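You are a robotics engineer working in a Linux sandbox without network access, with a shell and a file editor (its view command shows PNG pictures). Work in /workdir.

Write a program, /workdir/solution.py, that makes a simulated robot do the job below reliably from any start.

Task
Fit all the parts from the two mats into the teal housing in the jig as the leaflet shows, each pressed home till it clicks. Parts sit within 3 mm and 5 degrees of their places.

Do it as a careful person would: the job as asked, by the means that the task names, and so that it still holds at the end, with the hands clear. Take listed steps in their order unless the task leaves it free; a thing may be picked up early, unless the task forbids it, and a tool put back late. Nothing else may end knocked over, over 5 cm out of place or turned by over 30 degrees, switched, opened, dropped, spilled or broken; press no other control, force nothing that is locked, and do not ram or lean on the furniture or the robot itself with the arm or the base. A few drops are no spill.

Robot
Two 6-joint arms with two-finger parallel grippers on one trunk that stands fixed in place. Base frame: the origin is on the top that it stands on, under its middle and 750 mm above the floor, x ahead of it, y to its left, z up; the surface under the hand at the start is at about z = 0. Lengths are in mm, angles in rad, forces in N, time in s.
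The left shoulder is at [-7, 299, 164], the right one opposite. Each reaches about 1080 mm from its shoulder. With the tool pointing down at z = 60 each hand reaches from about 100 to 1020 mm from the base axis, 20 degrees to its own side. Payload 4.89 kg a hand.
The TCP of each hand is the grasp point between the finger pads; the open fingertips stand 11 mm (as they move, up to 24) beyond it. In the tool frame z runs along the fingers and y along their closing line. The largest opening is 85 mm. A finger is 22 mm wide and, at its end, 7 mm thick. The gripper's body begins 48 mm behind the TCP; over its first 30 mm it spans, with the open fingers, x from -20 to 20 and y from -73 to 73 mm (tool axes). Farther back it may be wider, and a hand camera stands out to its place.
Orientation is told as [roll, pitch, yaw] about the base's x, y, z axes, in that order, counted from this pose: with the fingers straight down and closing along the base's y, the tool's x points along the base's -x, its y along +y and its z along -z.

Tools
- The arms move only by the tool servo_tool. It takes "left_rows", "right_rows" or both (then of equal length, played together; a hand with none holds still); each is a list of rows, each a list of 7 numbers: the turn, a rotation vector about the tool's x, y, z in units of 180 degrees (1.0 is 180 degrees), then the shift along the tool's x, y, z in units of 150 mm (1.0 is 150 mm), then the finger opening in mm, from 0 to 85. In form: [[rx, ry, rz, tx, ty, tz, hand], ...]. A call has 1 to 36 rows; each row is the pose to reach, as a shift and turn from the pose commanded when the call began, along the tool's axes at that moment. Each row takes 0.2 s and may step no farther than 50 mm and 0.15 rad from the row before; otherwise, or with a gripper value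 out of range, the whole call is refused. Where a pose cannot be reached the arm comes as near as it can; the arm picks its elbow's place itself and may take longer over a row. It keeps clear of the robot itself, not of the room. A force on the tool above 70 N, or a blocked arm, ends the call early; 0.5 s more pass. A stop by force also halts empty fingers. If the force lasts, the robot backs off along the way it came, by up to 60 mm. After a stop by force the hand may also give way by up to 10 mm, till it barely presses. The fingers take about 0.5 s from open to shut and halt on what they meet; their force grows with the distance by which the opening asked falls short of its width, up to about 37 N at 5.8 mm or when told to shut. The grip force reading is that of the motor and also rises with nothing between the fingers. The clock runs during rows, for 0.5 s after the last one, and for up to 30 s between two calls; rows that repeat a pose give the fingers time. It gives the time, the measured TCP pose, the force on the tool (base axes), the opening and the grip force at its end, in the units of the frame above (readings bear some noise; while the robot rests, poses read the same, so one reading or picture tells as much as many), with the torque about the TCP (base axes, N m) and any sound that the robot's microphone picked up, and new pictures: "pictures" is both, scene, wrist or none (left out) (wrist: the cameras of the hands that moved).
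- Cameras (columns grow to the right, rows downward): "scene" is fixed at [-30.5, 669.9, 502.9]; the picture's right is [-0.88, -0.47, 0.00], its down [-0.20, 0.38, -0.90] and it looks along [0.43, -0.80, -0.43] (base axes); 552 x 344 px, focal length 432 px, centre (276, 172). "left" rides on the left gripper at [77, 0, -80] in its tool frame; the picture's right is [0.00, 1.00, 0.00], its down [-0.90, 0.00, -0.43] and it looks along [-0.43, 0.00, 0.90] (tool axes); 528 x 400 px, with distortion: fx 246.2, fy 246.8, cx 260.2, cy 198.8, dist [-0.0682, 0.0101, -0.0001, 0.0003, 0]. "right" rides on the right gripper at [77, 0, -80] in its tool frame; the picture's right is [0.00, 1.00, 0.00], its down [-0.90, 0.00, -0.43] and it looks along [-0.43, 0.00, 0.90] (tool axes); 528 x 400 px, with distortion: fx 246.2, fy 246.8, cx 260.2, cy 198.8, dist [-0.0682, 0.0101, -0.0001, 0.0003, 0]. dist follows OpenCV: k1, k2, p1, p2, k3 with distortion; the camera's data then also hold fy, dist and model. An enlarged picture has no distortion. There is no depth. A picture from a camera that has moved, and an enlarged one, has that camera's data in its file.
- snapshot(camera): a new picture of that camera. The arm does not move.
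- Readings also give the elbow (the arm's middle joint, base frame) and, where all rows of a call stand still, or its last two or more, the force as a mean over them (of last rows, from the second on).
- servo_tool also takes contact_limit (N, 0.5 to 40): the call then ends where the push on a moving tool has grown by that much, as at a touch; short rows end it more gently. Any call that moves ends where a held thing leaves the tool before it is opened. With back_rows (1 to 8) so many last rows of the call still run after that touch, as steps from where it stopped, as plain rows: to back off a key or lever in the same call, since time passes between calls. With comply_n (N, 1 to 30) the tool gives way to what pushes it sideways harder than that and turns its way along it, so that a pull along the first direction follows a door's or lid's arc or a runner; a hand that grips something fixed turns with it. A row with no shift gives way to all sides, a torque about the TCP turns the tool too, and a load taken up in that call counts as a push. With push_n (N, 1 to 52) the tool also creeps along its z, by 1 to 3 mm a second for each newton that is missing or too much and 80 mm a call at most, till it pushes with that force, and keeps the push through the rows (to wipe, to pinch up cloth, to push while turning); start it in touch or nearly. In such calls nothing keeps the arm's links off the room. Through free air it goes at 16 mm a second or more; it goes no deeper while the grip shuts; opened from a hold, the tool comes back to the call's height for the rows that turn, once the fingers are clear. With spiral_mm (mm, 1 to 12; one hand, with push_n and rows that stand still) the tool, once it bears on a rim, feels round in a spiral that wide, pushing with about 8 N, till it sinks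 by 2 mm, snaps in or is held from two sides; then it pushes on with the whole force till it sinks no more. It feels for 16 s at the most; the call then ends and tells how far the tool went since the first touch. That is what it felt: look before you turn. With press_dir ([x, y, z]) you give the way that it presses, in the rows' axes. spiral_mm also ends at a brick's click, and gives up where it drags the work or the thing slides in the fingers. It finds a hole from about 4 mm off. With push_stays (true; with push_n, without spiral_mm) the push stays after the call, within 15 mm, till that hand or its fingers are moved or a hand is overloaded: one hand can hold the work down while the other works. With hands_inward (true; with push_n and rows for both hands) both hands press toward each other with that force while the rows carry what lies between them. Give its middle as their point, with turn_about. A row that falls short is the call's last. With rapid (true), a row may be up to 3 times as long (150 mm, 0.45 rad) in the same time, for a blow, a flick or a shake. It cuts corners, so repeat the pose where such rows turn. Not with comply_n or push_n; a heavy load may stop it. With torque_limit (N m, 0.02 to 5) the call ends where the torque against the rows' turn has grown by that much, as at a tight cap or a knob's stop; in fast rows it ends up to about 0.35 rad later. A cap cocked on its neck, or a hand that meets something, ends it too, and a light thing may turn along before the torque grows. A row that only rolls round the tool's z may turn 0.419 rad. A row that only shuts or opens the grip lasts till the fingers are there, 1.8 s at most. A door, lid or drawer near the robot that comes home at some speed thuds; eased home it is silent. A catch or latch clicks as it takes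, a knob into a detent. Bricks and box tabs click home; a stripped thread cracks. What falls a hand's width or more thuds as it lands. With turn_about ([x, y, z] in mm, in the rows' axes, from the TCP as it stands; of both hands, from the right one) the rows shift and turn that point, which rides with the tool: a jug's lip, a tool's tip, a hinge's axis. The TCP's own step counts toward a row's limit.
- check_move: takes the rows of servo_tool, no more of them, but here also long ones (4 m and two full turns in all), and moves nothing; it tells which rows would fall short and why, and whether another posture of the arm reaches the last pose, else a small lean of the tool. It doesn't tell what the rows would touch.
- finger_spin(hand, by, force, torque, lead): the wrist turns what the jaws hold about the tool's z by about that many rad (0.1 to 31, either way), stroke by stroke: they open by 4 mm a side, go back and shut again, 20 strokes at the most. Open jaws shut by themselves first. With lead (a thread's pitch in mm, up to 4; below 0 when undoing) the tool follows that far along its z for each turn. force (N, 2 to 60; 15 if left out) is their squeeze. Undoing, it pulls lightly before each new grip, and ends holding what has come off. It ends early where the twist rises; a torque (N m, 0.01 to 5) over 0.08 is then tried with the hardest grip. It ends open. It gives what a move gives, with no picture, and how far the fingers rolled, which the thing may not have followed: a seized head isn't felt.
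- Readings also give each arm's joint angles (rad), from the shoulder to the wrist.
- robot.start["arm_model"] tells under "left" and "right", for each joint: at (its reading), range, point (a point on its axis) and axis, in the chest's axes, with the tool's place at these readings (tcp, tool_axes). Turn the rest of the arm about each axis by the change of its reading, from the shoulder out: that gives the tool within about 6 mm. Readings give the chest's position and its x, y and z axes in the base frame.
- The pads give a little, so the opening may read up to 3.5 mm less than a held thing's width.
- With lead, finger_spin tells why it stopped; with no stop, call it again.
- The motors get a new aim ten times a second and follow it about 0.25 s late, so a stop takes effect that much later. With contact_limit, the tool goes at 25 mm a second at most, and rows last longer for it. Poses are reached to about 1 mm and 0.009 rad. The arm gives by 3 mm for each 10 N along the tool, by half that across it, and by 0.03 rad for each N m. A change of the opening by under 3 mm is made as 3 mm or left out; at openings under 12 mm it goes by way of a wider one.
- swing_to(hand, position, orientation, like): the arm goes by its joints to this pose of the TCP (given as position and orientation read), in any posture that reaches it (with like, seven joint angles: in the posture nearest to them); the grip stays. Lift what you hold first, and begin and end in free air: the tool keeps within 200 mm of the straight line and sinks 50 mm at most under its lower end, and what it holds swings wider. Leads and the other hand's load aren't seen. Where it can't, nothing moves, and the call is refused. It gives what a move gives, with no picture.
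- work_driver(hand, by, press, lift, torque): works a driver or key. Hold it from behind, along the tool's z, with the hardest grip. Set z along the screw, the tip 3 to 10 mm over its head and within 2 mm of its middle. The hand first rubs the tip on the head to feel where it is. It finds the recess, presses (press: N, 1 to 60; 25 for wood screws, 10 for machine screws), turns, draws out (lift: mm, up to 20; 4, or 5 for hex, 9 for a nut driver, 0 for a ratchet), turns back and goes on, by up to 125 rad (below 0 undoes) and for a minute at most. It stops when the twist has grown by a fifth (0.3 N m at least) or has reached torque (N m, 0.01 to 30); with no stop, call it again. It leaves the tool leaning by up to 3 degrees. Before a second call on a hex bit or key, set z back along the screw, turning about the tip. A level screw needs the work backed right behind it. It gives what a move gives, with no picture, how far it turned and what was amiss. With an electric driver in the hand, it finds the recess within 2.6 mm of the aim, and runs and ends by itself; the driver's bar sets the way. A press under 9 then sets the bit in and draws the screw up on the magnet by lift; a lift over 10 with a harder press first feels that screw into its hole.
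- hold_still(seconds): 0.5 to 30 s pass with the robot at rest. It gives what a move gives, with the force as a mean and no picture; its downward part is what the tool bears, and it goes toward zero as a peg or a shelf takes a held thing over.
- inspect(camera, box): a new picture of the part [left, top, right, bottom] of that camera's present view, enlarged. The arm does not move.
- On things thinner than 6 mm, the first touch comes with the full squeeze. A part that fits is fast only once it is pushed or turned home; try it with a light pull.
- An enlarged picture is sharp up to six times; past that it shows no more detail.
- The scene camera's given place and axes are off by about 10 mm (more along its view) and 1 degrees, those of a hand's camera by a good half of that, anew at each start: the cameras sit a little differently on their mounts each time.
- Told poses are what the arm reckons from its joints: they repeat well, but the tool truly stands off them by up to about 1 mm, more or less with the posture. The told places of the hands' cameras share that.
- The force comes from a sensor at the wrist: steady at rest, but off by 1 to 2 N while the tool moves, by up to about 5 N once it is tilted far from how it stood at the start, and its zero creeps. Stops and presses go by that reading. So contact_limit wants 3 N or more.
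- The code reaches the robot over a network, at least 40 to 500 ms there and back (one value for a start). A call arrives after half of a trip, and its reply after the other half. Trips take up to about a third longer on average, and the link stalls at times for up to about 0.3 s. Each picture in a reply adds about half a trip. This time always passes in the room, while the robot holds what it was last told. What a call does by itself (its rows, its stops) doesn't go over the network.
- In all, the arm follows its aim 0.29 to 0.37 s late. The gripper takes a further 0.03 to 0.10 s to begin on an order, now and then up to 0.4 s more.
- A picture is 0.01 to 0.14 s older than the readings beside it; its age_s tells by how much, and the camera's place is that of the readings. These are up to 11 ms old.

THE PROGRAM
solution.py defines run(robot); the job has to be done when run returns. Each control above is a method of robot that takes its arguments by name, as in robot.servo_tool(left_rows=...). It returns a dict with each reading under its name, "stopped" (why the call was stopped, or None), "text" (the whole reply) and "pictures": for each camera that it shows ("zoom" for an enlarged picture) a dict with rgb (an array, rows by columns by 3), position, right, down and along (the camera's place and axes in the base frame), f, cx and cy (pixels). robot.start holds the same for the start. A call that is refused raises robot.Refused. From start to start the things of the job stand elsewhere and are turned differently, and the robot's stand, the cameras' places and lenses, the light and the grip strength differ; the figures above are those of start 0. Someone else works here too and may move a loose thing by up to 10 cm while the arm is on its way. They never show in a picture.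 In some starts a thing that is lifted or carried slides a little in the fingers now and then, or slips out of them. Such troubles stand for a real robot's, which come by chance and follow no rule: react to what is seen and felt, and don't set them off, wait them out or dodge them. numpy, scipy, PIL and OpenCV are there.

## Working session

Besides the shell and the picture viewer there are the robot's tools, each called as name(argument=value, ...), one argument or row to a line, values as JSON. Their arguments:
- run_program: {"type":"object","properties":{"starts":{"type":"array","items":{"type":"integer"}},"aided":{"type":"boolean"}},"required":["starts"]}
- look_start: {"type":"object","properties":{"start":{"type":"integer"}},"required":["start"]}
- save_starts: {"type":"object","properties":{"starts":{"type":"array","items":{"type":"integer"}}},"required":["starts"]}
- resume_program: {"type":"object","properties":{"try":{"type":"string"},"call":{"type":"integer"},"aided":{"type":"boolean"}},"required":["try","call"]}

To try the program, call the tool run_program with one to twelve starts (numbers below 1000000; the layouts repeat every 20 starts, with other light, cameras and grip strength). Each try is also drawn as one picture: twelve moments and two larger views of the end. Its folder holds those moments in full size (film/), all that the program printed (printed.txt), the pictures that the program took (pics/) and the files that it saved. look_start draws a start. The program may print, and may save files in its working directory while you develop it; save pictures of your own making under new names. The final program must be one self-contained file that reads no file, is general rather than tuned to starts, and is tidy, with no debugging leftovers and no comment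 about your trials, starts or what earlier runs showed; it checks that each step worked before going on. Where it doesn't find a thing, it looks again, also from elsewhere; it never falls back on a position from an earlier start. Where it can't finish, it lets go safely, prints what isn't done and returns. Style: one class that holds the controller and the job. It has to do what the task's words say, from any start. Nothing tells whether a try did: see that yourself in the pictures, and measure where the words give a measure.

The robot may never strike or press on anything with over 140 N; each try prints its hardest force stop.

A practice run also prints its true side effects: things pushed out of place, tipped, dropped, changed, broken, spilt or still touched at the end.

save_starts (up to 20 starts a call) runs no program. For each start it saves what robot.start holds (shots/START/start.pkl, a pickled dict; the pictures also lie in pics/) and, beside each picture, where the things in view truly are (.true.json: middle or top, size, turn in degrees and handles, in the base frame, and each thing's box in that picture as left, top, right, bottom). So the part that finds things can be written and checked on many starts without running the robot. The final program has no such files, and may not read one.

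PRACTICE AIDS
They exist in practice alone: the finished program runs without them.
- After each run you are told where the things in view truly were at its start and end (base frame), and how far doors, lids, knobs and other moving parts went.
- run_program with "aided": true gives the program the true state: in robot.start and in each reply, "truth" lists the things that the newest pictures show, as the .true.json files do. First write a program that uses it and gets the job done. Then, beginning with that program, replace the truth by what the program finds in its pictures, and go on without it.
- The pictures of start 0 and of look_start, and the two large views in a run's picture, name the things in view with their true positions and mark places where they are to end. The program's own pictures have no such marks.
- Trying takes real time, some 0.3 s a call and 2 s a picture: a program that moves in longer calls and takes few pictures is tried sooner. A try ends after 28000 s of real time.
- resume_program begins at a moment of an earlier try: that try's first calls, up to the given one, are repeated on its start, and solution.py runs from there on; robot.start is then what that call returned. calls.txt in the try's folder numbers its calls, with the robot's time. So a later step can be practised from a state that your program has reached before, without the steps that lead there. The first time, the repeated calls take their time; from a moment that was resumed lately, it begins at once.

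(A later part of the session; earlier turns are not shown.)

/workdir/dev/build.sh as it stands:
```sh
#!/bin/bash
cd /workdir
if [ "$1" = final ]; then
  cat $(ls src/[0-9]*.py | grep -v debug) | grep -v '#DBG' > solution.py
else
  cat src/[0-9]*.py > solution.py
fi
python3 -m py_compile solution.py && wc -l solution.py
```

```bash
cd /workdir && cat src/20_vision.py
```

```text
    # ---------------------------------------------------------------- geometry

    @staticmethod
    def pose(position=(0, 0, 0), turn=(0, 0, 0)):
        """A 4 x 4 pose from a position and a rotation vector."""
        pose = np.eye(4)
        pose[:3, :3] = cv2.Rodrigues(np.array(turn, float))[0]
        pose[:3, 3] = position
        return pose

    @staticmethod
    def carry(pose, points):
        return np.asarray(points, float) @ pose[:3, :3].T + pose[:3, 3]

    @staticmethod
    def turn_of(pose):
        return Rotation.from_matrix(pose[:3, :3]).as_rotvec()

    @staticmethod
    def heading(pose):
        return np.arctan2(pose[1, 0], pose[0, 0])

    @staticmethod
    def lean(pose):
        return np.arccos(min(1.0, abs(pose[2, 2])))

    def raised(self, pose, height):
        return self.pose((0, 0, height)) @ pose

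    def level(self, pose):
        return self.pose(pose[:3, 3], (0, 0, self.heading(pose)))

    @staticmethod
    def corners(size, margin=0.0):
        return np.array([[a * (size[0] / 2 + margin), b * (size[1] / 2 + margin), 0]
                         for a in (-1, 1) for b in (-1, 1)])

    # ------------------------------------------------------------- edge models

    @staticmethod
    def rim(shape, step, levels=(0, 0), weight=1.0):
        """Edge samples of a rounded rectangle (x, y, length, width, corner radius).

        A row holds x, y, the edge's height when its side is hidden and when it faces the
        camera, the outward normal, the colour step going outward (zero: any) and a weight.
        """
        centre, size, corner = np.array(shape[:2]), np.array(shape[2:4]), shape[4]
        if 2 * corner >= size.max():
            angles = np.linspace(0, 2 * np.pi, int(np.clip(6 * corner, 9, 29)), endpoint=False)
            normals = np.c_[np.cos(angles), np.sin(angles)]
            points = size[0] / 2 * normals
        else:
            points, normals = [], []
            for normal in np.array([[1, 0], [0, 1], [-1, 0], [0, -1]]):
                along = np.abs(normal[::-1])
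                span = size @ along / 2 - corner - 0.35
                for place in np.linspace(-span, span, int(np.clip(3 * span ** 0.5, 1, 12))):
                    points.append(normal * size / 2 + along * place * (span > 0.5))
                    normals.append(normal)
        step = np.array(step, float) / max(np.linalg.norm(step), 1)
        return np.array([[*(centre + point), *levels, *normal, *step, weight]
                         for point, normal in zip(points, normals)])

    def mark_edges(self, colour, marks):
        """Edge samples of flat marks, each drawn over the ones before it."""
        edges = []
        for index, (*shape, name, height) in enumerate(marks):
            below = colour
            for x, y, length, width, _, other, _ in marks[:index]:
                if (2 * abs(shape[0] - x) + shape[2] < length + 0.1
                        and 2 * abs(shape[1] - y) + shape[3] < width + 0.1):
                    below = other
            step = np.subtract(COLOURS[below], COLOURS[name]) if name else (0, 0, 0)
            edges.append(self.rim(shape, step, (height, 0)))
        return np.vstack(edges)

    def housing_edges(self):
        """The rims of the wall and of the pockets that are still empty."""
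        top = (HOUSING[2] - 0.1,) * 2
        edges = [self.rim(RELIEF[2][:5], COLOURS['teal'], top)]
        for part in self.parts:
            if part.place[2] == 0 and part.name not in self.fitted:
                pocket = self.rim((*part.place[:2], *(part.size[:2] + POCKET_PLAY), 1.2),
                                  COLOURS['white'], (RIB_TOP, 0))
                pocket[:, 4:6] *= -1
                edges.append(pocket)
        return np.vstack(edges)

    # ------------------------------------------------------------------ vision

    def eye(self, view, offset=None):
        """The true camera pose and focal length of a view."""
        offset = self.offsets[view.hand] if offset is None else offset
        return view.camera @ self.pose(offset[:3], offset[3:6]), view.focal * (1 + offset[6])

    def project(self, view, points, offset=None):
        camera, focal = self.eye(view, offset)
        seen = (points - camera[:3, 3]) @ camera[:3, :3]
        return seen[..., :2] / np.maximum(seen[..., 2:], 1) * focal + view.centre

    def visible_rim(self, edges, view, pose):
        """The model points that form the edges in this view, and the camera in the model."""
        camera = self.carry(np.linalg.inv(pose), self.eye(view)[0][:3, 3])
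        facing = ((camera[:2] - edges[:, :2]) * edges[:, 4:6]).sum(1) > 0
        return np.c_[edges[:, :2], np.where(facing, edges[:, 3], edges[:, 2])], camera

    def flatten(self, view, plane, half, scale):
        """The view redrawn on a plane, rows along its y, with the mask of what it covers."""
        ticks = np.arange(-half, half + 1) / scale
        x, y = np.meshgrid(ticks, ticks)
        spots = self.project(view, self.carry(plane, np.dstack([x, y, 0 * x]))).astype(np.float32)
        shrink = view.focal / np.linalg.norm(view.camera[:3, 3] - plane[:3, 3]) / scale
        image = cv2.GaussianBlur(view.image, (0, 0), max(0.3, 0.45 * shrink))
        covered = np.all((spots > 0) & (spots < np.array(image.shape[1::-1]) - 1), axis=2)
        return cv2.remap(image, spots, None, cv2.INTER_LINEAR, None, cv2.BORDER_REPLICATE), covered

    def search(self, edges, view, plane, extent, sweep, count=1):
        """The best (score, pose) pairs for a model shifted and turned within a plane."""
        radius = np.linalg.norm(edges[:, :2], axis=1).max()
        scale = np.clip(45 / radius, 1.0, 2.2 if extent > 50 else 4.0)
        reach, border = int(extent * scale), int(1.15 * radius * scale) + 8
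        image, covered = self.flatten(view, plane, reach + border, scale)
        gx, gy = (cv2.Sobel(image, -1, *axis, scale=0.125) for axis in ((1, 0), (0, 1)))
        gain = covered / (np.sqrt((gx ** 2 + gy ** 2).sum(2)) + 4)
        gx, gy = (g * gain[..., None].astype(np.float32) for g in (gx, gy))

        @cache
        def response(sector, *step):
            slope = gx * np.float32(np.cos(sector * np.pi / 8)) \
                + gy * np.float32(np.sin(sector * np.pi / 8))
            fit = slope @ np.float32(step) if any(step) else np.sqrt((slope ** 2).sum(2))
            fit = cv2.blur(cv2.dilate(fit * np.abs(fit), np.ones((3, 3))), (3, 3))
            return (100 * fit).astype(np.int16)

        edges = edges[::1 + len(edges) // 140]
        side, found = 2 * reach + 1, []
        steps = int(np.ceil(sweep * radius * scale / 2.5))
        for turn in np.linspace(-sweep, sweep, 2 * steps + 1):
            spin = self.pose(turn=(0, 0, turn))
            points, camera = self.visible_rim(edges, view, plane @ spin)
            points += (points - camera) * points[:, 2:] / (camera[2] - points[:, 2:])
            cells = np.rint(self.carry(spin, points)[:, :2] * scale).astype(int) + border
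            sectors = np.rint((np.arctan2(edges[:, 5], edges[:, 4]) + turn) * 8 / np.pi) % 16
            score = np.zeros((side, side), np.int16)
            for (u, v), sector, edge in zip(cells.clip(0, 2 * border), sectors, edges):
                score += response(sector, *edge[6:9].round(1))[v:v + side, u:u + side]
            for _ in range(count):
                _, best, _, cell = cv2.minMaxLoc(score)
                shift = self.pose((*((np.array(cell) - reach) / scale), 0))
                found.append((best / 100 / len(edges), plane @ shift @ spin))
                cv2.circle(score, cell, int(6 * scale), -1e3, -1)
        peaks = []
        for score, pose in sorted(found, key=lambda item: -item[0]):
            if len(peaks) < count and all(np.linalg.norm(pose[:3, 3] - other[:3, 3]) > 5
                                          for _, other in peaks):
                peaks.append((score, pose))
        return peaks

    def match(self, edges, view, pose, reach):
        """Find each edge sample in the picture, within reach pixels of where the pose puts it."""
        points, _ = self.visible_rim(edges, view, pose)
        normals = np.c_[edges[:, 4:6], 0 * edges[:, 0]]
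        spots, outside, beside = (self.project(view, self.carry(pose, points + 0.1 * step))
                                  for step in (0, normals, np.cross(normals, (0, 0, 1))))
        along = (beside - spots) / np.linalg.norm(beside - spots, axis=1, keepdims=True)
        across = along[:, ::-1] * (1, -1)
        across *= np.sign(((outside - spots) * across).sum(1, keepdims=True))
        ticks = np.arange(-2 * reach - 2, 2 * reach + 3) / 2
        line = spots[:, None] + ticks[:, None] * across[:, None]
        profile = sum(cv2.remap(view.image, (line + k * along[:, None]).astype(np.float32), None,
                                cv2.INTER_CUBIC) for k in (-1.5, 0, 1.5)) / 3
        slope = profile[:, 2:] - profile[:, :-2]
        strength = np.where(edges[:, 6:9].any(1)[:, None], (slope * edges[:, None, 6:9]).sum(2),
                            np.linalg.norm(slope, axis=2))
        before, here, after = strength[:, :-2], strength[:, 1:-1], strength[:, 2:]
        merit = here * (here >= before) * (here > after) / (1 + (ticks[2:-2] / reach) ** 2 * 3)
        pick = np.arange(len(edges)), merit.argmax(1)
        bend = np.minimum(before[pick] - 2 * here[pick] + after[pick], -1e-6)
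        shift = ticks[2:-2][pick[1]] + 0.25 * (before[pick] - after[pick]) / bend
        shown = np.all((spots > 4) & (spots < np.array(view.image.shape[1::-1]) - 5), axis=1)
        good = shown & (merit[pick] > 0) & (here[pick] > 4)
        close = np.abs(shift) < 0.8 + 0.6 * np.linalg.norm(outside - spots, axis=1)
        return Record(view=view, points=points[good], across=across[good],
                      spots=(spots + shift[:, None] * across)[good],
                      share=(good & close).sum() / max(shown.sum(), 0.6 * len(edges)),
                      good=good, close=close,  #DBG
                      weights=(edges[:, 9] * np.minimum(1, here[pick] / 20))[good] / PIXEL_NOISE)

    def misfit(self, match, pose, offset=None, size=1.0):
        spots = self.project(match.view, self.carry(pose, match.points * size), offset)
        return ((spots - match.spots) * match.across).sum(1) * match.weights

    @staticmethod
    def solve(residuals, state, tolerances=(10, 3, 1)):
        """Robust Gauss-Newton steps on residuals given in standard deviations."""
        for tolerance in tolerances:
            base = residuals(state)
            slopes = np.array([residuals(state + step) - base
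                               for step in 1e-4 * np.eye(len(state))]).T / 1e-4
            change = np.zeros(len(state))
            for _ in range(5):
                trust = (1 + ((base + slopes @ change) / tolerance) ** 2) ** -0.5
                change = np.linalg.lstsq(slopes * trust[:, None], -base * trust, rcond=None)[0]
            state = state + change
        return state

    def refine(self, edges, views, pose, spread, expected=None):
        """Fit a pose to the edges in the views; gives it and the share of edges that agree.

        The spread tells how far, in the model's own axes, it may differ from the expected pose.
        """
        expected = pose if expected is None else expected
        radius = np.linalg.norm(edges[:, :2], axis=1).mean()
        spread = np.r_[spread, 0.0005 + 0.015 / radius]
        change = np.linalg.inv(expected) @ pose
        state = np.r_[change[:3, 3], self.turn_of(change), 0] / spread

        def unpack(state):
            change = state * spread
            return expected @ self.pose(change[:3], change[3:6]), None, 1 + change[6]

        for reach in (5, 3, 2):
            matches = [self.match(edges, view, pose, reach) for view in views]
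            state = self.solve(
                lambda s: np.concatenate([self.misfit(m, *unpack(s)) for m in matches] + [s]), state)
            pose = unpack(state)[0]
        return pose, min(self.match(edges, view, pose, 2).share for view in views)

    def locate(self, edges, view, planes, extent, sweep, spread):
        """Search a view in several planes and refine the best find."""
        _, pose = max((self.search(edges, view, plane, extent, sweep)[0] for plane in planes),
                      key=lambda peak: peak[0])
        pose, _ = self.refine(edges, [view], pose, spread)
        return self.refine(edges, [view], pose, spread)

    @staticmethod
    def camera_pose(picture):
        pose = np.eye(4)
        axes = np.array([picture['right'], picture['down'], picture['along']]).T
        pose[:3, :3] = Rotation.from_matrix(axes).as_matrix()
        pose[:3, 3] = picture['position']
        return pose

    def photo(self, hand, points):
        """An enlarged picture that takes in these points as far as the camera sees them."""
        lens = self.lenses[hand]
        planned = Record(hand=hand, camera=self.tool(hand) @ self.mounts[hand], focal=1, centre=0)
        rays = self.project(planned, points).clip(-1.2, 1.2)
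        rays *= 1 + lens['dist'][0] * (rays ** 2).sum(1, keepdims=True)
        size = np.array(lens['rgb'].shape[1::-1])
        spots = (rays * lens['f'] + (lens['cx'], lens['cy'])).clip(0, size)
        half = size * max(1 / 12, (np.ptp(spots, axis=0) / size).max() / 2)
        middle = ((spots.min(0) + spots.max(0)) / 2).clip(half, size - half)
        box = [int(round(value)) for value in (*(middle - half), *(middle + half))]
        picture = self.robot.inspect(camera=hand, box=box)['pictures']['zoom']
        camera = self.camera_pose(picture)
        self.dbg_pictures += 1  #DBG
        return Record(hand=hand, camera=camera, tool=camera @ np.linalg.inv(self.mounts[hand]),
                      rgb=picture['rgb'], number=self.dbg_pictures,  #DBG
                      focal=picture['f'], centre=np.array([picture['cx'], picture['cy']]) - 0.5,
                      image=cv2.GaussianBlur(picture['rgb'].astype(np.float32), (0, 0), 0.7))

    @staticmethod
    def stitch(views):
        """One view from several enlarged ones that were taken from the same place."""
        focal = views[0].focal
        rays = np.array([(corner - view.centre) / view.focal for view in views
                         for corner in (0, np.array(view.image.shape[1::-1]))])
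        centre, size = -rays.min(0) * focal, (np.ptp(rays, axis=0) * focal).astype(int)
        image = np.full((*size[::-1], 3), 128, np.float32)
        for view in views:
            zoom = focal / view.focal
            cv2.warpAffine(view.image, np.c_[zoom * np.eye(2), centre - zoom * view.centre],
                           size, image, borderMode=cv2.BORDER_TRANSPARENT)
        return Record(hand=views[0].hand, camera=views[0].camera, focal=focal, centre=centre,
                      image=image)
```

```bash
cd /workdir && cat src/30_motion.py
```

```text
    # ------------------------------------------------------------------ motion

    def tool(self, hand):
        turn = Rotation.from_euler('xyz', self.reading[hand + '_orientation']).as_rotvec()
        return self.pose(self.reading[hand + '_position'], turn) @ DOWN

    def upright(self, position, yaw, pitch=0.0):
        return self.pose(position, (0, 0, yaw)) @ self.pose(turn=(0, pitch, 0)) @ DOWN

    def at_height(self, pose, height):
        return self.raised(pose, height - pose[2, 3])

    def base(self, hand):
        return np.array(self.robot.start['arm_model'][hand]['point'][0][:2])

    def wrist(self, hand, pose):
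        """The bearing of the arm for a tool pose, and the hand's twist against that bearing."""
        x, y = pose[:2, 3] - self.base(hand)
        offset = np.arcsin(min(1.0, WRIST_OFFSET / np.hypot(x, y)))
        bearing = np.arctan2(y, x) + (offset if hand == 'left' else -offset)
        return bearing, (self.heading(pose @ DOWN) - bearing + np.pi) % (2 * np.pi) - np.pi

    def path(self, hand, goals, stride, swing):
        """Poses along straight lines through the goals, turning the way the wrist can go."""
        poses = [self.aims[hand]]
        for goal in goals:
            start = poses[-1]
            yaw = sum(self.wrist(hand, goal)) - sum(self.wrist(hand, start))
            tilt = self.turn_of(np.linalg.inv(self.pose(turn=(0, 0, yaw)) @ start) @ goal)
            shift = goal[:3, 3] - start[:3, 3]
            count = int(np.ceil(max(np.linalg.norm(shift) / stride,
                                    (abs(yaw) + np.linalg.norm(tilt)) / swing, 1)))
            for share in np.arange(1, count + 1) / count:
                pose = self.pose(turn=(0, 0, yaw * share)) @ start @ self.pose(turn=tilt * share)
                pose[:3, 3] = start[:3, 3] + shift * share
                poses.append(pose)
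        return poses[1:]

    def rows(self, hand, poses, opening):
        steps = [np.linalg.inv(self.aims[hand]) @ pose for pose in poses]
        return {hand + '_rows': [[*(self.turn_of(step) / np.pi).tolist(),
                                  *(step[:3, 3] / 150).tolist(), float(opening)] for step in steps]}

    def reachable(self, hand, *goals):
        rows = self.rows(hand, self.path(hand, goals, 400, 1.2), self.openings[hand])
        try:
            return 'fall short' not in self.robot.check_move(**rows)['text']
        except self.robot.Refused:
            return False

    def move(self, hand, *goals, opening=None, stride=45, pause=0, **limits):
        """Servo through the goals; tells whether the hand got there without being stopped."""
        if opening is not None:
            self.openings[hand] = float(np.clip(opening, 0, 85))
        poses = self.path(hand, goals or [self.aims[hand]], stride, 0.14)
        poses += poses[-1:] * pause
        for first in range(0, len(poses), 36):
            piece = poses[first:first + 36]
            self.reading = self.robot.servo_tool(**self.rows(hand, piece, self.openings[hand]),
                                                 **limits)
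            self.dbg_move(hand, piece)  #DBG
            miss = np.linalg.inv(piece[-1]) @ self.tool(hand)
            shift, turn = miss[:3, 3], self.turn_of(miss)
            off = max(np.linalg.norm(shift) / 1.3, np.linalg.norm(turn) / 0.012)
            share = 1 if off > 1 or self.reading['stopped'] else 0.2
            self.aims[hand] = piece[-1] @ self.pose(share * shift, share * turn)
            if self.reading['stopped'] or off > 4:
                return False
        return True

    def lift(self, hand, height, **options):
        return self.move(hand, self.raised(self.aims[hand], height), **options)

    def route(self, hand, goal):
        """Waypoints that lead to a goal at travelling height or above."""
        start = self.aims[hand]
        waypoints = [self.at_height(pose, TRAVEL) for pose in (start, goal)
                     if pose[2, 3] < TRAVEL - 2]
        return waypoints + [goal]

    def travel(self, hand, goal, **options):
        return self.move(hand, *self.route(hand, goal), pause=1, **options)

    def parking(self, hand):
        bearing = 0.6 if hand == 'left' else -0.6
        spot = self.base(hand) + 400 * np.array([np.cos(bearing), np.sin(bearing)])
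        return self.upright((*spot, 320), bearing)

    def park(self, hand):
        clear = self.at_height(self.aims[hand], max(180, self.aims[hand][2, 3]))
        self.move(hand, clear, self.parking(hand))

    def use(self, hand):
        """Make this the working hand and put the other one out of its way."""
        if self.active != hand:
            self.park(HANDS[hand == 'left'])
            self.active = hand

    def settle(self, hand, goal, tolerance):
        """Come down on a goal again and again until the fingertips stand right on it.

        The joints stop anywhere within their resolution, so each new approach is a new chance.
        """
        tips = (0, 0, self.tip(self.openings[hand]))
        x, y = goal[:2, 3] - self.base(hand)
        across = np.array([-y, x, 0]) / np.hypot(x, y)
        for attempt in range(16):
            error = self.carry(self.tool(hand), tips) - self.carry(goal, tips)
            slack = 1 + attempt / 12
            if np.linalg.norm(error[:2]) < tolerance * slack and abs(error[2]) < 0.35 * slack:
                break
            aim = self.pose(-0.3 * error) @ self.aims[hand]
            hops = [self.raised(aim, 3 + attempt % 3)]
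            if abs(error @ across) > 0.7 * tolerance:
                above = self.raised(aim, 9)
                hops = [above, self.pose((2 + attempt % 3) * across) @ above, above, above]
            if not self.move(hand, *hops, aim, stride=5):
                return False
        self.dbg('   settle', attempt, error)  #DBG
        return True

    def force(self, hand):
        return self.reading[hand + '_contact_force'][2]

    def viewpoint(self, hand, point, distance, pitch=0.0, yaws=()):
        """Move the camera to about straight above a point; tells whether that could be done."""
        now = self.heading(self.aims[hand] @ DOWN)
        for yaw in (*yaws, *(now + np.pi / 4 * np.array([0, 1, -1, 2, -2, 3, -3, 4]))):
            camera = self.upright((0, 0, 0), yaw, pitch) @ self.mounts[hand]
            behind = 0.08 * distance * np.array([np.cos(yaw), np.sin(yaw), 0])
            goal = self.upright(point + (0, 0, distance) - behind - camera[:3, 3], yaw, pitch)
            if self.reachable(hand, *self.route(hand, goal)):
                return self.travel(hand, goal)
        return False

    # --------------------------------------------------------------- clearance

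    @staticmethod
    def tip(opening):
        return float(np.interp(opening, *TIP_REACH))

    def finger_points(self, *openings):
        """Points on the lower end of both fingers, in the tool's frame."""
        pad = [(x, y, 0) for x in np.linspace(-11, 11, 15) for y in np.linspace(0, 7, 6)]
        flanks = [(x, y, -z) for x in (-11, 11) for y in (0, 3.5, 7) for z in (2, 4, 7, 10)]
        back = [(x, y, -6.5) for x in np.linspace(-8, 8, 9) for y in (9, 11, 13)]
        return np.vstack([(np.array(pad + flanks + back) + (0, opening / 2, self.tip(opening)))
                          * (1, side, 1) for opening in openings for side in (1, -1)])

    @staticmethod
    def stamp(relief, shape, top):
        x, y, length, width, corner = shape
        ticks = np.arange(len(relief)) / RELIEF_SCALE - RELIEF_SPAN
        dx = np.maximum(np.abs(ticks - x) - length / 2 + corner, 0)
        dy = np.maximum(np.abs(ticks - y) - width / 2 + corner, 0)
        relief[np.hypot(dx[:, None], dy) <= corner] = top

    def stamp_part(self, relief, part):
        x, y, top = part.home[:3, 3]
        self.stamp(relief, (x, y, *part.size[:2], 0), top)
        for dx, dy, length, width, _, _, height in part.marks:
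            if height > 1:
                self.stamp(relief, (x + dx, y + dy, length, width, 0), top + height)

    @staticmethod
    def padded(relief, margin):
        cells = 2 * int(margin * RELIEF_SCALE) + 1
        return cv2.dilate(relief, cv2.getStructuringElement(cv2.MORPH_ELLIPSE, (cells, cells)))

    @staticmethod
    def clearance(relief, points):
        """How far the lowest of these points, in the housing's frame, is above the relief."""
        cells = np.rint((points[:, :2] + RELIEF_SPAN) * RELIEF_SCALE).astype(int)
        return (points[:, 2] - relief[tuple(cells.clip(0, len(relief) - 1).T)]).min()

    def drop_height(self, part, grasp, width, relief):
        """How far above its home a held part must stay for the fingers to open freely."""
        fingers = self.finger_points(width - 1, width + 6)
        free = self.clearance(relief, self.carry(part.home @ grasp, fingers))
        return max(0.7 - free, REST_HEIGHT + 0.7)

    def grips(self, part, depth):
        """Ways to hold a part, as (cost, tool pose in its frame, width), the best first."""
        relief, options = self.padded(self.relief, 1.0), []
        for quarter, offset in product(range(4), (0, 2, -2, 4, -4, 6, -6)):
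            width, length = part.size[1 - quarter % 2], part.size[quarter % 2]
            if width < 78:
                grasp = (self.pose(turn=(0, 0, quarter * np.pi / 2))
                         @ self.pose((offset, 0, self.tip(width) - depth)) @ DOWN)
                cost = (self.drop_height(part, grasp, width, relief) + 0.15 * abs(offset)
                        + 0.02 * width + 0.03 * max(0, length - 22))
                options.append((cost, grasp, width))
        return sorted(options, key=lambda option: option[0])

    def pokes(self, part, spot):
        """Tool poses, in a part's frame, that put the shut fingers on it and on nothing else."""
        relief = self.padded(self.relief, 1.0) + 0.4
        own = np.zeros_like(relief)
        self.stamp_part(own, part)
        relief = np.where(own > 0, np.maximum(self.padded(own, 1.0), relief), relief)
        fingers, options = self.finger_points(0), []
        shifts = [shift for shift in product(range(-4, 5), repeat=2)
                  if np.all(np.abs(shift) <= part.size[:2] / 5)]
        for quarter, pitch in product(range(4), (0, 0.15, -0.15, 0.3, -0.3, 0.45, -0.45)):
            turned = self.upright((0, 0, 0), quarter * np.pi / 2, pitch)
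            turned = turned @ self.pose((11 * np.sign(pitch), 0, -self.tip(0)))
            for shift in sorted(shifts, key=np.linalg.norm):
                poke = self.pose((*np.add(spot, shift), 0)) @ turned
                if self.clearance(relief, self.carry(part.home @ poke, fingers)) > -0.05:
                    options.append((10 * abs(pitch) + 0.6 * np.linalg.norm(shift), poke))
                    break
        return sorted(options, key=lambda option: option[0])
```

```bash
cd /workdir && cat src/40_job.py src/80_debug.py src/90_tail.py; cat dev/v.py dev/show.py
```

```text
    # ------------------------------------------------------- finding the bench

    def overview(self, hand, y):
        """A wide picture of the table in front of the robot, around this y."""
        self.use(hand)
        point = np.array([280, y, 0])
        if not self.viewpoint(hand, point, 430, 0.2, [0]):
            return None
        return self.photo(hand, point + self.corners((800, 1000)))

    def find_jig(self):
        """The rough pose of the housing."""
        edges = np.vstack([self.rim(JIG_PLATE, (-1, -1, -1)), self.mark_edges('black', JIG_MARKS)])
        middle = np.mean([self.aims[hand][1, 3] for hand in HANDS])
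        for y in middle + np.array([0, 300, -300, 600, -600]):
            hand = 'left' if y > -100 else 'right'
            view = self.overview(hand, y)
            if view is None:
                continue
            plane = self.pose((300, y, HOUSING_FLOOR))
            score, jig = self.search(edges, view, plane, 230, np.pi / 2)[0]
            self.dbg('jig', score, jig[:3, 3], self.heading(jig))  #DBG
            if score > 0.4 and self.viewpoint(hand, jig[:3, 3], 260, 0.3, [0]):
                view = self.photo(hand, self.carry(jig, self.corners(HOUSING, 35)))
                planes = [self.raised(jig, rise) @ self.pose(turn=(0, 0, turn))
                          for rise in (-12, -4, 4, 12) for turn in (0, np.pi)]
                pose, share = self.locate(self.housing_edges(), view, planes, 35, 0.08,
                                          (9, 9, 9, 0.02, 0.02, 0.05))
                self.dbg('housing', share, pose[:3, 3], self.heading(pose))  #DBG
                if share > 0.6:
                    return self.at_height(self.level(pose), HOUSING_FLOOR)
        raise RuntimeError('the housing was not found')

    def calibrate(self, hand, rough):
        """Find where this hand's camera truly sits and where the hand feels the housing."""
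        self.use(hand)
        edges, matches, yaws = self.housing_edges(), [], set()
        for quarter, pitch, ahead, height in ((0, 0.44, 35, 100), (0, 0, 0, 65), (1, 0, 0, 52),
                                              (1, 0, 70, 52), (0, 0, 55, 75), (-1, 0, 70, 52),
                                              (-1, 0, 0, 52)):
            yaw = self.wrist(hand, rough @ DOWN)[1]
            yaw = (quarter - round(yaw / np.pi * 2)) * np.pi / 2
            goal = rough @ self.pose(turn=(0, 0, yaw)) @ self.upright((ahead, 0, height), 0, pitch)
            if not (self.reachable(hand, goal) and self.travel(hand, goal, opening=85)):
                continue
            view = self.photo(hand, self.carry(rough, self.corners(HOUSING, 14)))
            planes = [self.raised(rough, rise) for rise in range(-21, 22, 3)]
            pose, share = self.locate(edges, view, planes, 35, 0.05, (9, 9, 9, 0.03, 0.03, 0.03))
            self.dbg('  cal', hand, quarter, share, pose[:3, 3])  #DBG
            if share > 0.6:
                matches.append(self.match(edges, view, pose, 2))
                yaws.add(quarter)
        if len(matches) < 4 or len(yaws) < 2:
            return

        def adjust(floor, doubt):
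            def residuals(state):
                slips = state[13:].reshape(-1, 3)
                misfits = [self.misfit(match, rough @ self.pose(state[7:10] + slip, state[10:13]),
                                       state[:7]) for match, slip in zip(matches, slips)]
                priors = [*(30 * slips.ravel()), 3000 * state[6], (state[9] - floor) / doubt]
                return np.concatenate(misfits + [priors])

            state = np.zeros(13 + 3 * len(matches))
            for tolerances in ((1e3, 1e3, 30), (10, 3, 3)):
                state = self.solve(residuals, state, tolerances)
            self.offsets[hand] = state[:7]
            self.housings[hand] = rough @ self.pose(state[7:10], state[10:13])
            self.dbg('  offsets', state[:3], state[3:7] * 1000, self.housings[hand][:3, 3], state[10:13] * 1000, np.median(np.abs(residuals(state))), np.abs(state[13:]).max())  #DBG

        adjust(0, 1.0)
        floor = self.feel_floor(hand)
        if floor is not None:
            adjust(floor - rough[2, 3], 0.003)

    def feel_floor(self, hand):
        """Touch the housing's floor in its largest pocket; gives its height."""
        pocket = max(self.parts, key=lambda part: part.size[:2].prod())
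        point = self.carry(self.housings[hand], pocket.place)
        yaw = self.heading(self.aims[hand] @ DOWN)
        self.travel(hand, self.upright(point + (0, 0, self.tip(0) + 4), yaw), opening=0)
        self.lift(hand, -8, stride=0.4, contact_limit=4)
        self.dbg('  touch', self.reading['stopped'], self.tool(hand)[:3, 3], self.force(hand))  #DBG
        floor = self.tool(hand)[2, 3] - self.tip(0) if self.reading['stopped'] else None
        self.lift(hand, 30)
        return floor

    def scan(self, hand, point):
        """Keep a detailed picture of the table around a point, to look for parts in."""
        self.use(hand)
        point = np.array([*point[:2], SUPPORTS[0]])
        if not self.viewpoint(hand, point - (40, 0, 0), 420, 0.25, [0]):
            return
        tiles = [point + shift + self.corners((170, 200)) for shift in self.corners((160, 190))]
        view = self.stitch([self.photo(hand, tile) for tile in tiles])
        view.point = point
        self.dbg_scan(view)  #DBG
        self.scans = [view] + [old for old in self.scans if np.linalg.norm(old.point - point) > 120]

    def scan_mats(self):
        """Find the blue mats beside the housing and scan each of them."""
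        y = next(iter(self.housings.values()))[1, 3]
        for side in (1, -1):
            hand = self.hands_for((280, y + 230 * side))[0]
            view = self.overview(hand, y + 230 * side)
            if view is None:
                continue
            plane = self.pose((280, y + 230 * side, SUPPORTS[1]))
            image, covered = self.flatten(view, plane, 120, 0.5)
            blue = covered & (image[..., 2] > 1.6 * image[..., 0] + 10)
            _, _, stats, middles = cv2.connectedComponentsWithStats(blue.astype(np.uint8))
            if len(stats) > 1:
                middle = middles[1 + stats[1:, cv2.CC_STAT_AREA].argmax()]
                plane = plane @ self.pose((*(2 * (middle - 120)), 0))
            self.dbg('mat', plane[:3, 3])  #DBG
            self.scan(hand, plane[:3, 3])

    def hands_for(self, point):
        """The hands that can work at the housing, the one on this point's side first."""
        side = 'left' if point[1] > next(iter(self.housings.values()))[1, 3] else 'right'
        return sorted(self.housings, key=lambda hand: hand != side)

    # ----------------------------------------------------------- finding parts

    def look_at(self, hand, part, guess, planes, extent, sweep, yaws=()):
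        """Locate a part from close above; gives its pose and the view, or None."""
        radius = np.linalg.norm(part.size[:2]) / 2
        distance = max(TRAVEL + 80 - guess[2, 3], 3.2 * (radius + 6))
        if not self.viewpoint(hand, guess[:3, 3], distance, 0, yaws):
            return None
        view = self.photo(hand, self.carry(guess, self.corners(part.size, 0.8 * extent)))
        pose, share = self.locate(part.edges, view, planes, extent, sweep,
                                  (3, 3, 0.7, 0.02, 0.02, 0.1))
        self.dbg_look('  look', part, view, pose, share)  #DBG
        return Record(hand=hand, pose=pose, view=view) if share > 0.6 else None

    def find_loose(self, part):
        """Look for a part in the scans and check the likeliest places from close up."""
        peaks = [peak for view in self.scans for peak in self.search(
            part.edges, view, self.pose(view.point + (0, 0, part.size[2])), 190, np.pi, 2)]
        peaks.sort(key=lambda peak: -peak[0])
        self.dbg('  peaks', [(round(s, 2), p[:2, 3].round(), round(self.heading(p), 2)) for s, p in peaks])  #DBG
        for _, guess in peaks[:2]:
            for hand in self.hands_for(guess[:2, 3])[:1]:
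                self.use(hand)
                planes = [self.at_height(guess, support + part.size[2]) for support in SUPPORTS]
                found = self.look_at(hand, part, guess, planes, 12, 0.25)
                if found:
                    return found
        return None

    def find(self, part):
        found = self.find_loose(part)
        if not found:
            self.scan_mats()
            found = self.find_loose(part)
        return found

    # ---------------------------------------------------------- handling parts

    def pick(self, part, found):
        """Take a part up; gives the tool's pose in the part's frame and the grip's width."""
        hand, pose = found.hand, self.level(found.pose)
        home = self.housings[hand] @ part.home

        def effort(option):
            twists = [self.wrist(hand, frame @ option[1])[1] for frame in (pose, home)]
            return option[0] + 0.1 * np.abs(twists).max() + 10 * (np.abs(twists).max() > 2.9)

        for _, grasp, width in sorted(self.grips(part, GRIP_DEPTH), key=effort):
            above = self.at_height(pose @ grasp, TRAVEL)
            if self.reachable(hand, above, pose @ grasp, above,
                              self.at_height(home @ grasp, TRAVEL), home @ grasp):
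                break
        else:
            return None
        self.travel(hand, above, opening=width + 8)
        view = self.photo(hand, self.carry(pose, self.corners(part.size, 5)))
        seen, share = self.locate(part.edges, view, [pose], 3, 0.03, (1, 1, 0.5, 0.01, 0.01, 0.02))
        self.dbg_look('  again', part, view, seen, share)  #DBG
        if share < 0.55:
            return None
        pose, share = self.refine(part.edges, [found.view, view], seen, (1, 1, 1, 0.01, 0.01, 0.02))
        self.dbg('  both', pose[:3, 3], pose[2, 3] - part.size[2], self.turn_of(pose) * 1000, share, 'grasp', grasp[:3, 3], width)  #DBG
        pose = self.level(pose)
        goal = pose @ grasp
        self.move(hand, self.raised(goal, 9))
        if not (self.move(hand, goal, stride=2, contact_limit=5) and self.settle(hand, goal, 0.4)):
            self.lift(hand, 30)
            return None
        grasp = np.linalg.inv(pose) @ self.tool(hand)
        self.move(hand, opening=width + 2)
        self.move(hand, opening=width - 4.5, pause=2)
        self.dbg('  grip', self.reading[hand + '_opening'], self.reading[hand + '_gripper_force'], self.reading[hand + '_contact_force'])  #DBG
        self.lift(hand, 12, stride=4)
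        if not self.holding(hand, width):
            self.move(hand, opening=width + 8)
            return None
        return Record(hand=hand, grasp=grasp, width=width)

    def holding(self, hand, width):
        return (self.reading[hand + '_opening'] > width - 3.2
                and self.reading[hand + '_gripper_force'] > 8)

    def look_in_hand(self, part, held):
        """Measure how the part sits between the fingers; tells whether it was seen."""
        hand = held.hand
        expected = self.tool(hand) @ np.linalg.inv(held.grasp)
        view = self.photo(hand, self.carry(expected, self.corners(part.size, 5)))
        expected = view.tool @ np.linalg.inv(held.grasp)
        spread = (0.4, 0.4, 0.3, 0.02, 0.02, 0.02)
        pose, _ = self.locate(part.edges, view, [expected], 6, 0.1, spread)
        pose, share = self.refine(part.edges, [view], pose, spread, expected)
        self.dbg_look('  inhand', part, view, pose, share, expected)  #DBG
        if share > 0.5:
            held.grasp = np.linalg.inv(pose) @ view.tool
        return share > 0.5

    def set_down(self, part, held):
        """Carry a part over its place and let it go just above it."""
        hand = held.hand
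        home = self.housings[hand] @ part.home
        relief = self.padded(self.relief, 1.0)
        height = self.drop_height(part, held.grasp, held.width, relief)
        self.travel(hand, self.raised(home, height + 9) @ held.grasp)
        if not self.holding(hand, held.width):
            return False
        self.look_in_hand(part, held)
        height = self.drop_height(part, held.grasp, held.width, relief)
        goal = self.raised(home, height) @ held.grasp
        self.move(hand, self.raised(goal, 9))
        self.move(hand, goal, stride=2, contact_limit=5)
        self.dbg('  lower', height, self.reading['stopped'])  #DBG
        self.settle(hand, goal, 0.25)
        self.dbg('  release', np.linalg.inv(home) @ self.tool(hand) @ np.linalg.inv(held.grasp), self.reading[hand + '_contact_force'])  #DBG
        self.move(hand, opening=held.width + 5, pause=2)
        return True

    def look_in_housing(self, hand, part):
        home = self.housings[hand] @ part.home
        rest = self.raised(home, REST_HEIGHT)
        found = self.look_at(hand, part, rest, [rest], 9, 0.3)
        if found:
            found.error = np.linalg.inv(home) @ found.pose
            self.dbg('  lies', found.error)  #DBG
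            self.dbg('  housing moved', np.linalg.inv(self.housings[hand]) @ self.refine(self.housing_edges(), [found.view], self.housings[hand], (.5, .5, .01, 1e-4, 1e-4, .003))[0])  #DBG
        return found

    def press(self, hand, part, spot):
        """Press on a part with the shut fingers; tells whether it clicked."""
        home = self.housings[hand] @ part.home
        options = sorted(self.pokes(part, spot), key=lambda option: option[0] + 0.1 * abs(
            self.wrist(hand, home @ option[1])[1] - self.wrist(hand, self.aims[hand])[1]))
        for _, poke in options:
            goal = self.raised(home @ poke, REST_HEIGHT + 2.5)
            if self.reachable(hand, *self.route(hand, goal)):
                break
        else:
            return False
        self.dbg('  poke', poke[:3, 3], self.lean(poke))  #DBG
        self.travel(hand, self.raised(goal, 10), opening=0)
        self.move(hand, goal, stride=3)
        self.settle(hand, goal, 0.5)
        idle, clicked = self.force(hand), False
        for _ in range(14):
            self.lift(hand, -1.5, stride=0.75)
            clicked |= 'snap' in self.reading.get('heard', '')
            self.dbg('     ', (np.linalg.inv(home @ poke) @ self.tool(hand))[:3, 3], np.array(self.reading[hand + '_contact_force']), self.reading.get('heard', ''))  #DBG
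            if clicked or self.force(hand) - idle > 27:
                break
        self.lift(hand, 25, stride=5)
        return clicked

    def fit(self, part):
        for _ in range(2):
            found = self.find(part)
            held = found and self.pick(part, found)
            if not held or not self.set_down(part, held):
                continue
            self.look_in_housing(held.hand, part)
            clicked = self.press(held.hand, part, (0, 0))
            self.look_in_housing(held.hand, part)
            return clicked
        return False

    def run(self):
        rough = self.find_jig()
        for hand in sorted(HANDS, key=lambda hand: hand != self.active):
            self.calibrate(hand, rough)
        self.scan_mats()
        for part in self.parts:
            self.dbg('==', part.name, self.reading['clock'])  #DBG
            done = self.fit(part)
            self.dbg('RESULT', part.name, done)  #DBG
            self.fitted.append(part.name)
            self.stamp_part(self.relief, part)
        for hand in HANDS:
            self.park(hand)

    dbg_pictures = 0

    def dbg(self, *items):
        out = []
        for x in items:
            if isinstance(x, np.ndarray) and x.shape == (4, 4):
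                x = '%s deg%s' % (x[:3, 3].round(2), np.degrees(self.turn_of(x)).round(1))
            elif isinstance(x, (float, np.floating)):
                x = '%.2f' % x
            out.append(str(x))
        with np.printoptions(precision=2, suppress=True):
            print(*[str(x) if isinstance(x, np.ndarray) and x.shape != (4, 4) else o for x, o in zip(items, out)])

    def dbg_move(self, hand, piece):
        r = self.reading
        extra = {k: v for k, v in r.items() if not k.startswith(('left', 'right', 'chest')) and k not in ('text', 'clock', 'stopped', 'pictures', 'truth')}
        if r['stopped'] or (extra and extra != {'heard': 'snap'}):
            print('    !', r['clock'], (r['stopped'] or '')[:90], {k[:40]: str(v)[:90] for k, v in extra.items() if not k.startswith('stopped')})

    def dbg_scan(self, view):
        import pickle
        pickle.dump(Record(**{**vars(view), 'image': view.image.astype(np.uint8), 'offset': self.offsets[view.hand]}), open('scan%03d.pkl' % self.dbg_pictures, 'wb'))

    def dbg_look(self, tag, part, view, pose, share, expected=None):
        import pickle
        self.dbg(tag, '#%d' % view.number, share, pose if expected is None else np.linalg.inv(expected) @ pose)
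        d = {k: v for k, v in vars(view).items() if k not in ('image', 'rgb')}
        pickle.dump(dict(d, png=cv2.imencode('.png', view.rgb)[1], offset=self.offsets[view.hand], part=part.name, pose=pose, tag=tag.strip(), share=share, expected=expected, housing=self.housings.get(view.hand)), open('v%03d.pkl' % view.number, 'wb'))


def run(robot):
    Assembler(robot).run()
import sys,pickle,time,json,glob,os
src=''.join(open(f).read() for f in sorted(glob.glob('/workdir/src/[0-9]*.py')))
exec(compile(src,'/workdir/solution.py','exec'))
np.set_printoptions(precision=2,suppress=True,linewidth=170)
A=Assembler(Record(start=pickle.load(open('/workdir/shots/0/start.pkl','rb'))))
PT={p.name:p for p in A.parts}
def vload(path):
    d=Record(**pickle.load(open(path,'rb'))); d.rgb=cv2.imdecode(d.png,1); d.image=cv2.GaussianBlur(d.rgb.astype(np.float32),(0,0),.7); A.offsets[d.hand]=d.offset; return d
def overlay(view,edges,pose,text=''):
    im=view.rgb[...,::-1].copy(); m=A.match(edges,view,pose,2)
    uv=A.project(view,A.carry(pose,A.visible_rim(edges,view,pose)[0]))
    for p,g in zip(uv,m.good&m.close):
        if np.abs(p).max()<2000: cv2.circle(im,(int(p[0]*16),int(p[1]*16)),20,(0,255,0) if g else (255,0,255),-1,cv2.LINE_AA,4)
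    im=im[::-1,::-1].copy(); cv2.putText(im,text,(4,18),0,.6,(0,255,255),2); return im
def sheet(ims,cols,path='/workdir/dev/a.png',scale=1):
    ims=[cv2.resize(i,None,fx=scale,fy=scale,interpolation=cv2.INTER_AREA) for i in ims]
    H=max(i.shape[0] for i in ims);W=max(i.shape[1] for i in ims)
    ims=[np.pad(i,((0,H-i.shape[0]),(0,W-i.shape[1]),(0,0))) for i in ims]
    while len(ims)%cols: ims.append(ims[0]*0)
    cv2.imwrite(path,np.vstack([np.hstack(ims[i:i+cols]) for i in range(0,len(ims),cols)]))
exec(open('/workdir/dev/v.py').read())
run=glob.glob('/workdir/runs/%s*'%sys.argv[1])[0]; cols=int(sys.argv[2]); sc=float(sys.argv[3]); ims=[]
for a in sys.argv[4:]:
    for f in ([f'{run}/v{int(a):03d}.pkl'] if a.isdigit() else sorted(glob.glob(run+'/v*.pkl'))):
        v=vload(f)
        if a.isdigit() or v.tag==a or v.part==a: ims.append(overlay(v,PT[v.part].edges,v.pose,f'{v.number} {v.tag} {v.share:.2f}'))
sheet(ims,cols,scale=sc)
```

```bash
cd /workdir && dev/build.sh
```

```text
959 solution.py
```

run_program(
  starts=[0],
)

```text
start 0: the program ran to its end; ended at 873 s after 801 calls; force stops 0; side effects: none; picture: runs/013_start0/film.png
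truly, at the start (base frame, mm): main camera middle [362.0, 87.0, 15.0], turned -91.0 degrees; wide-angle camera middle [362.0, 141.0, 14.0], turned -91.0 degrees; earpiece speaker middle [363.0, 193.0, 14.0], turned -91.0 degrees; selfie camera middle [363.0, 241.0, 14.0], turned -91.0 degrees; headphone socket middle [285.0, 244.0, 14.0], turned -91.0 degrees; mainboard middle [388.0, -229.0, 13.0], turned -88.0 degrees; battery pack middle [274.0, 98.0, 14.0], turned -91.0 degrees; side key module middle [304.0, -264.0, 13.0], turned -88.0 degrees; aerial module middle [306.0, -312.0, 13.0], turned -88.0 degrees; buzzer motor middle [178.0, 145.0, 13.0], turned -91.0 degrees; loudspeaker middle [178.0, 89.0, 14.0], turned -91.0 degrees; charging board middle [198.0, -237.0, 14.0], turned -88.0 degrees; card reader middle [391.0, -296.0, 12.0], turned -88.0 degrees; shield can middle [393.0, -350.0, 12.0], turned -88.0 degrees; charging coil middle [285.0, 182.0, 12.0], turned -91.0 degrees; link board middle [292.0, -217.0, 12.0], turned -88.0 degrees
truly, at the end (base frame, mm): main camera middle [375.0, -46.0, 15.0], turned -90.0 degrees; wide-angle camera middle [354.0, -46.0, 15.0], turned -91.0 degrees; earpiece speaker middle [380.0, -69.0, 14.0], turned -90.0 degrees; selfie camera middle [380.0, -87.0, 14.0], turned -92.0 degrees; headphone socket middle [378.0, -99.0, 14.0], turned -89.0 degrees; mainboard middle [354.0, -81.0, 15.0], turned -90.0 degrees; battery pack middle [301.0, -62.0, 14.0], turned -90.0 degrees; side key module middle [319.0, -98.0, 13.0], turned -89.0 degrees; aerial module middle [281.0, -98.0, 13.0], turned -91.0 degrees; loudspeaker middle [239.0, -47.0, 14.0], turned -90.0 degrees; charging board middle [198.0, -237.0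, 14.0], turned -88.0 degrees; card reader middle [354.0, -69.0, 18.0], turned -90.0 degrees; shield can middle [354.0, -86.0, 18.0], turned -88.0 degrees; charging coil middle [303.0, -62.0, 18.0], turned -90.0 degrees; link board middle [292.0, -209.0, 4.0], turned -88.0 degrees; short cover plate middle [208.0, -318.0, 12.0], turned -88.0 degrees
0.8  8. ] snap
  look #100 0.87 [301.85 -62.09  18.29] deg[0.6 0.5 0.2]
  lies [ 0.44 -0.12 -0.53] deg[0.5 0.5 0.2]
  housing moved [-0.  0.  0.] deg[-0. -0.  0.]
RESULT charging coil True
== link board 795.40
  peaks [(0.54, array([ 291., -216.]), np.float64(0.05)), (0.38, array([ 234., -229.]), np.float64(-3.09)), (0.36, array([313.,  -9.]), np.float64(-2.99)), (0.36, array([178., 105.]), np.float64(1.6))]
  look #101 0.73 [ 290.74 -216.24   12.19] deg[-2.5 -0.7  2.5]
  again #102 0.77 [ 291.12 -215.9    13.04] deg[ 0.1 -0.5  2.5]
  both [ 290.5  -216.01   13.84] 12.64 [-44.62 -15.53  43.15] 0.46 grasp [ 0.    0.   20.68] 9.00
   settle 1 [-0.15 -0.14 -0.01]
  grip 4.00 4.50 [0.0, 0.4, 5.2]
    ! 816.9 stopped in row 3 (right hand): the held thing left the tool; the commanded pose is now the {}
  peaks [(0.54, array([ 291., -216.]), np.float64(0.05)), (0.38, array([ 234., -229.]), np.float64(-3.09)), (0.36, array([313.,  -9.]), np.float64(-2.99)), (0.36, array([178., 105.]), np.float64(1.6))]
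  look #103 0.72 [ 290.83 -208.      3.89] deg[ 2.4 -1.3  2.4]
  again #104 0.72 [ 291.55 -208.54    5.63] deg[-0.1  0.4  2.5]
  both [ 290.56 -208.43    5.96] 4.76 [  4.94 -11.68  44.24] 0.42 grasp [ 0.    0.   20.68] 9.00
    ! 825.0 stopped in row 2 (right hand): the force on the tool changed by as much as was asked; the  {}
RESULT link board False
== short cover 826.00
  peaks [(0.94, array([ 208., -317.]), np.float64(0.06)), (0.59, array([178., 215.]), np.float64(0.0)), (0.56, array([ 385., -228.]), np.float64(-3.14)), (0.51, array([178., 221.]), np.float64(0.0))]
  look #105 1.00 [ 207.28 -317.78   12.79] deg[ 0.2 -2.6  2.6]
  peaks [(0.94, array([ 208., -317.]), np.float64(0.06)), (0.59, array([178., 215.]), np.float64(0.0)), (0.56, array([ 385., -228.]), np.float64(-3.14)), (0.51, array([178., 221.]), np.float64(0.0))]
  look #106 1.00 [ 207.19 -317.72   12.83] deg[ 0.1 -2.8  2.6]
RESULT short cover False
== long cover 840.80
  peaks [(0.87, array([178., 223.]), np.float64(0.0)), (0.51, array([ 386., -218.]), np.float64(0.17)), (0.5, array([ 206., -309.]), np.float64(0.11)), (0.5, array([253.,  87.]), np.float64(-3.14))]
  look #107 1.00 [177.81 223.24  12.12] deg[ 0.3  1.6 -0.6]
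  peaks [(0.87, array([178., 223.]), np.float64(0.0)), (0.51, array([ 386., -218.]), np.float64(0.17)), (0.5, array([ 206., -309.]), np.float64(0.11)), (0.5, array([253.,  87.]), np.float64(-3.14))]
  look #108 1.00 [177.59 222.97  12.34] deg[ 0.3  1.6 -0.7]
RESULT long cover False
```

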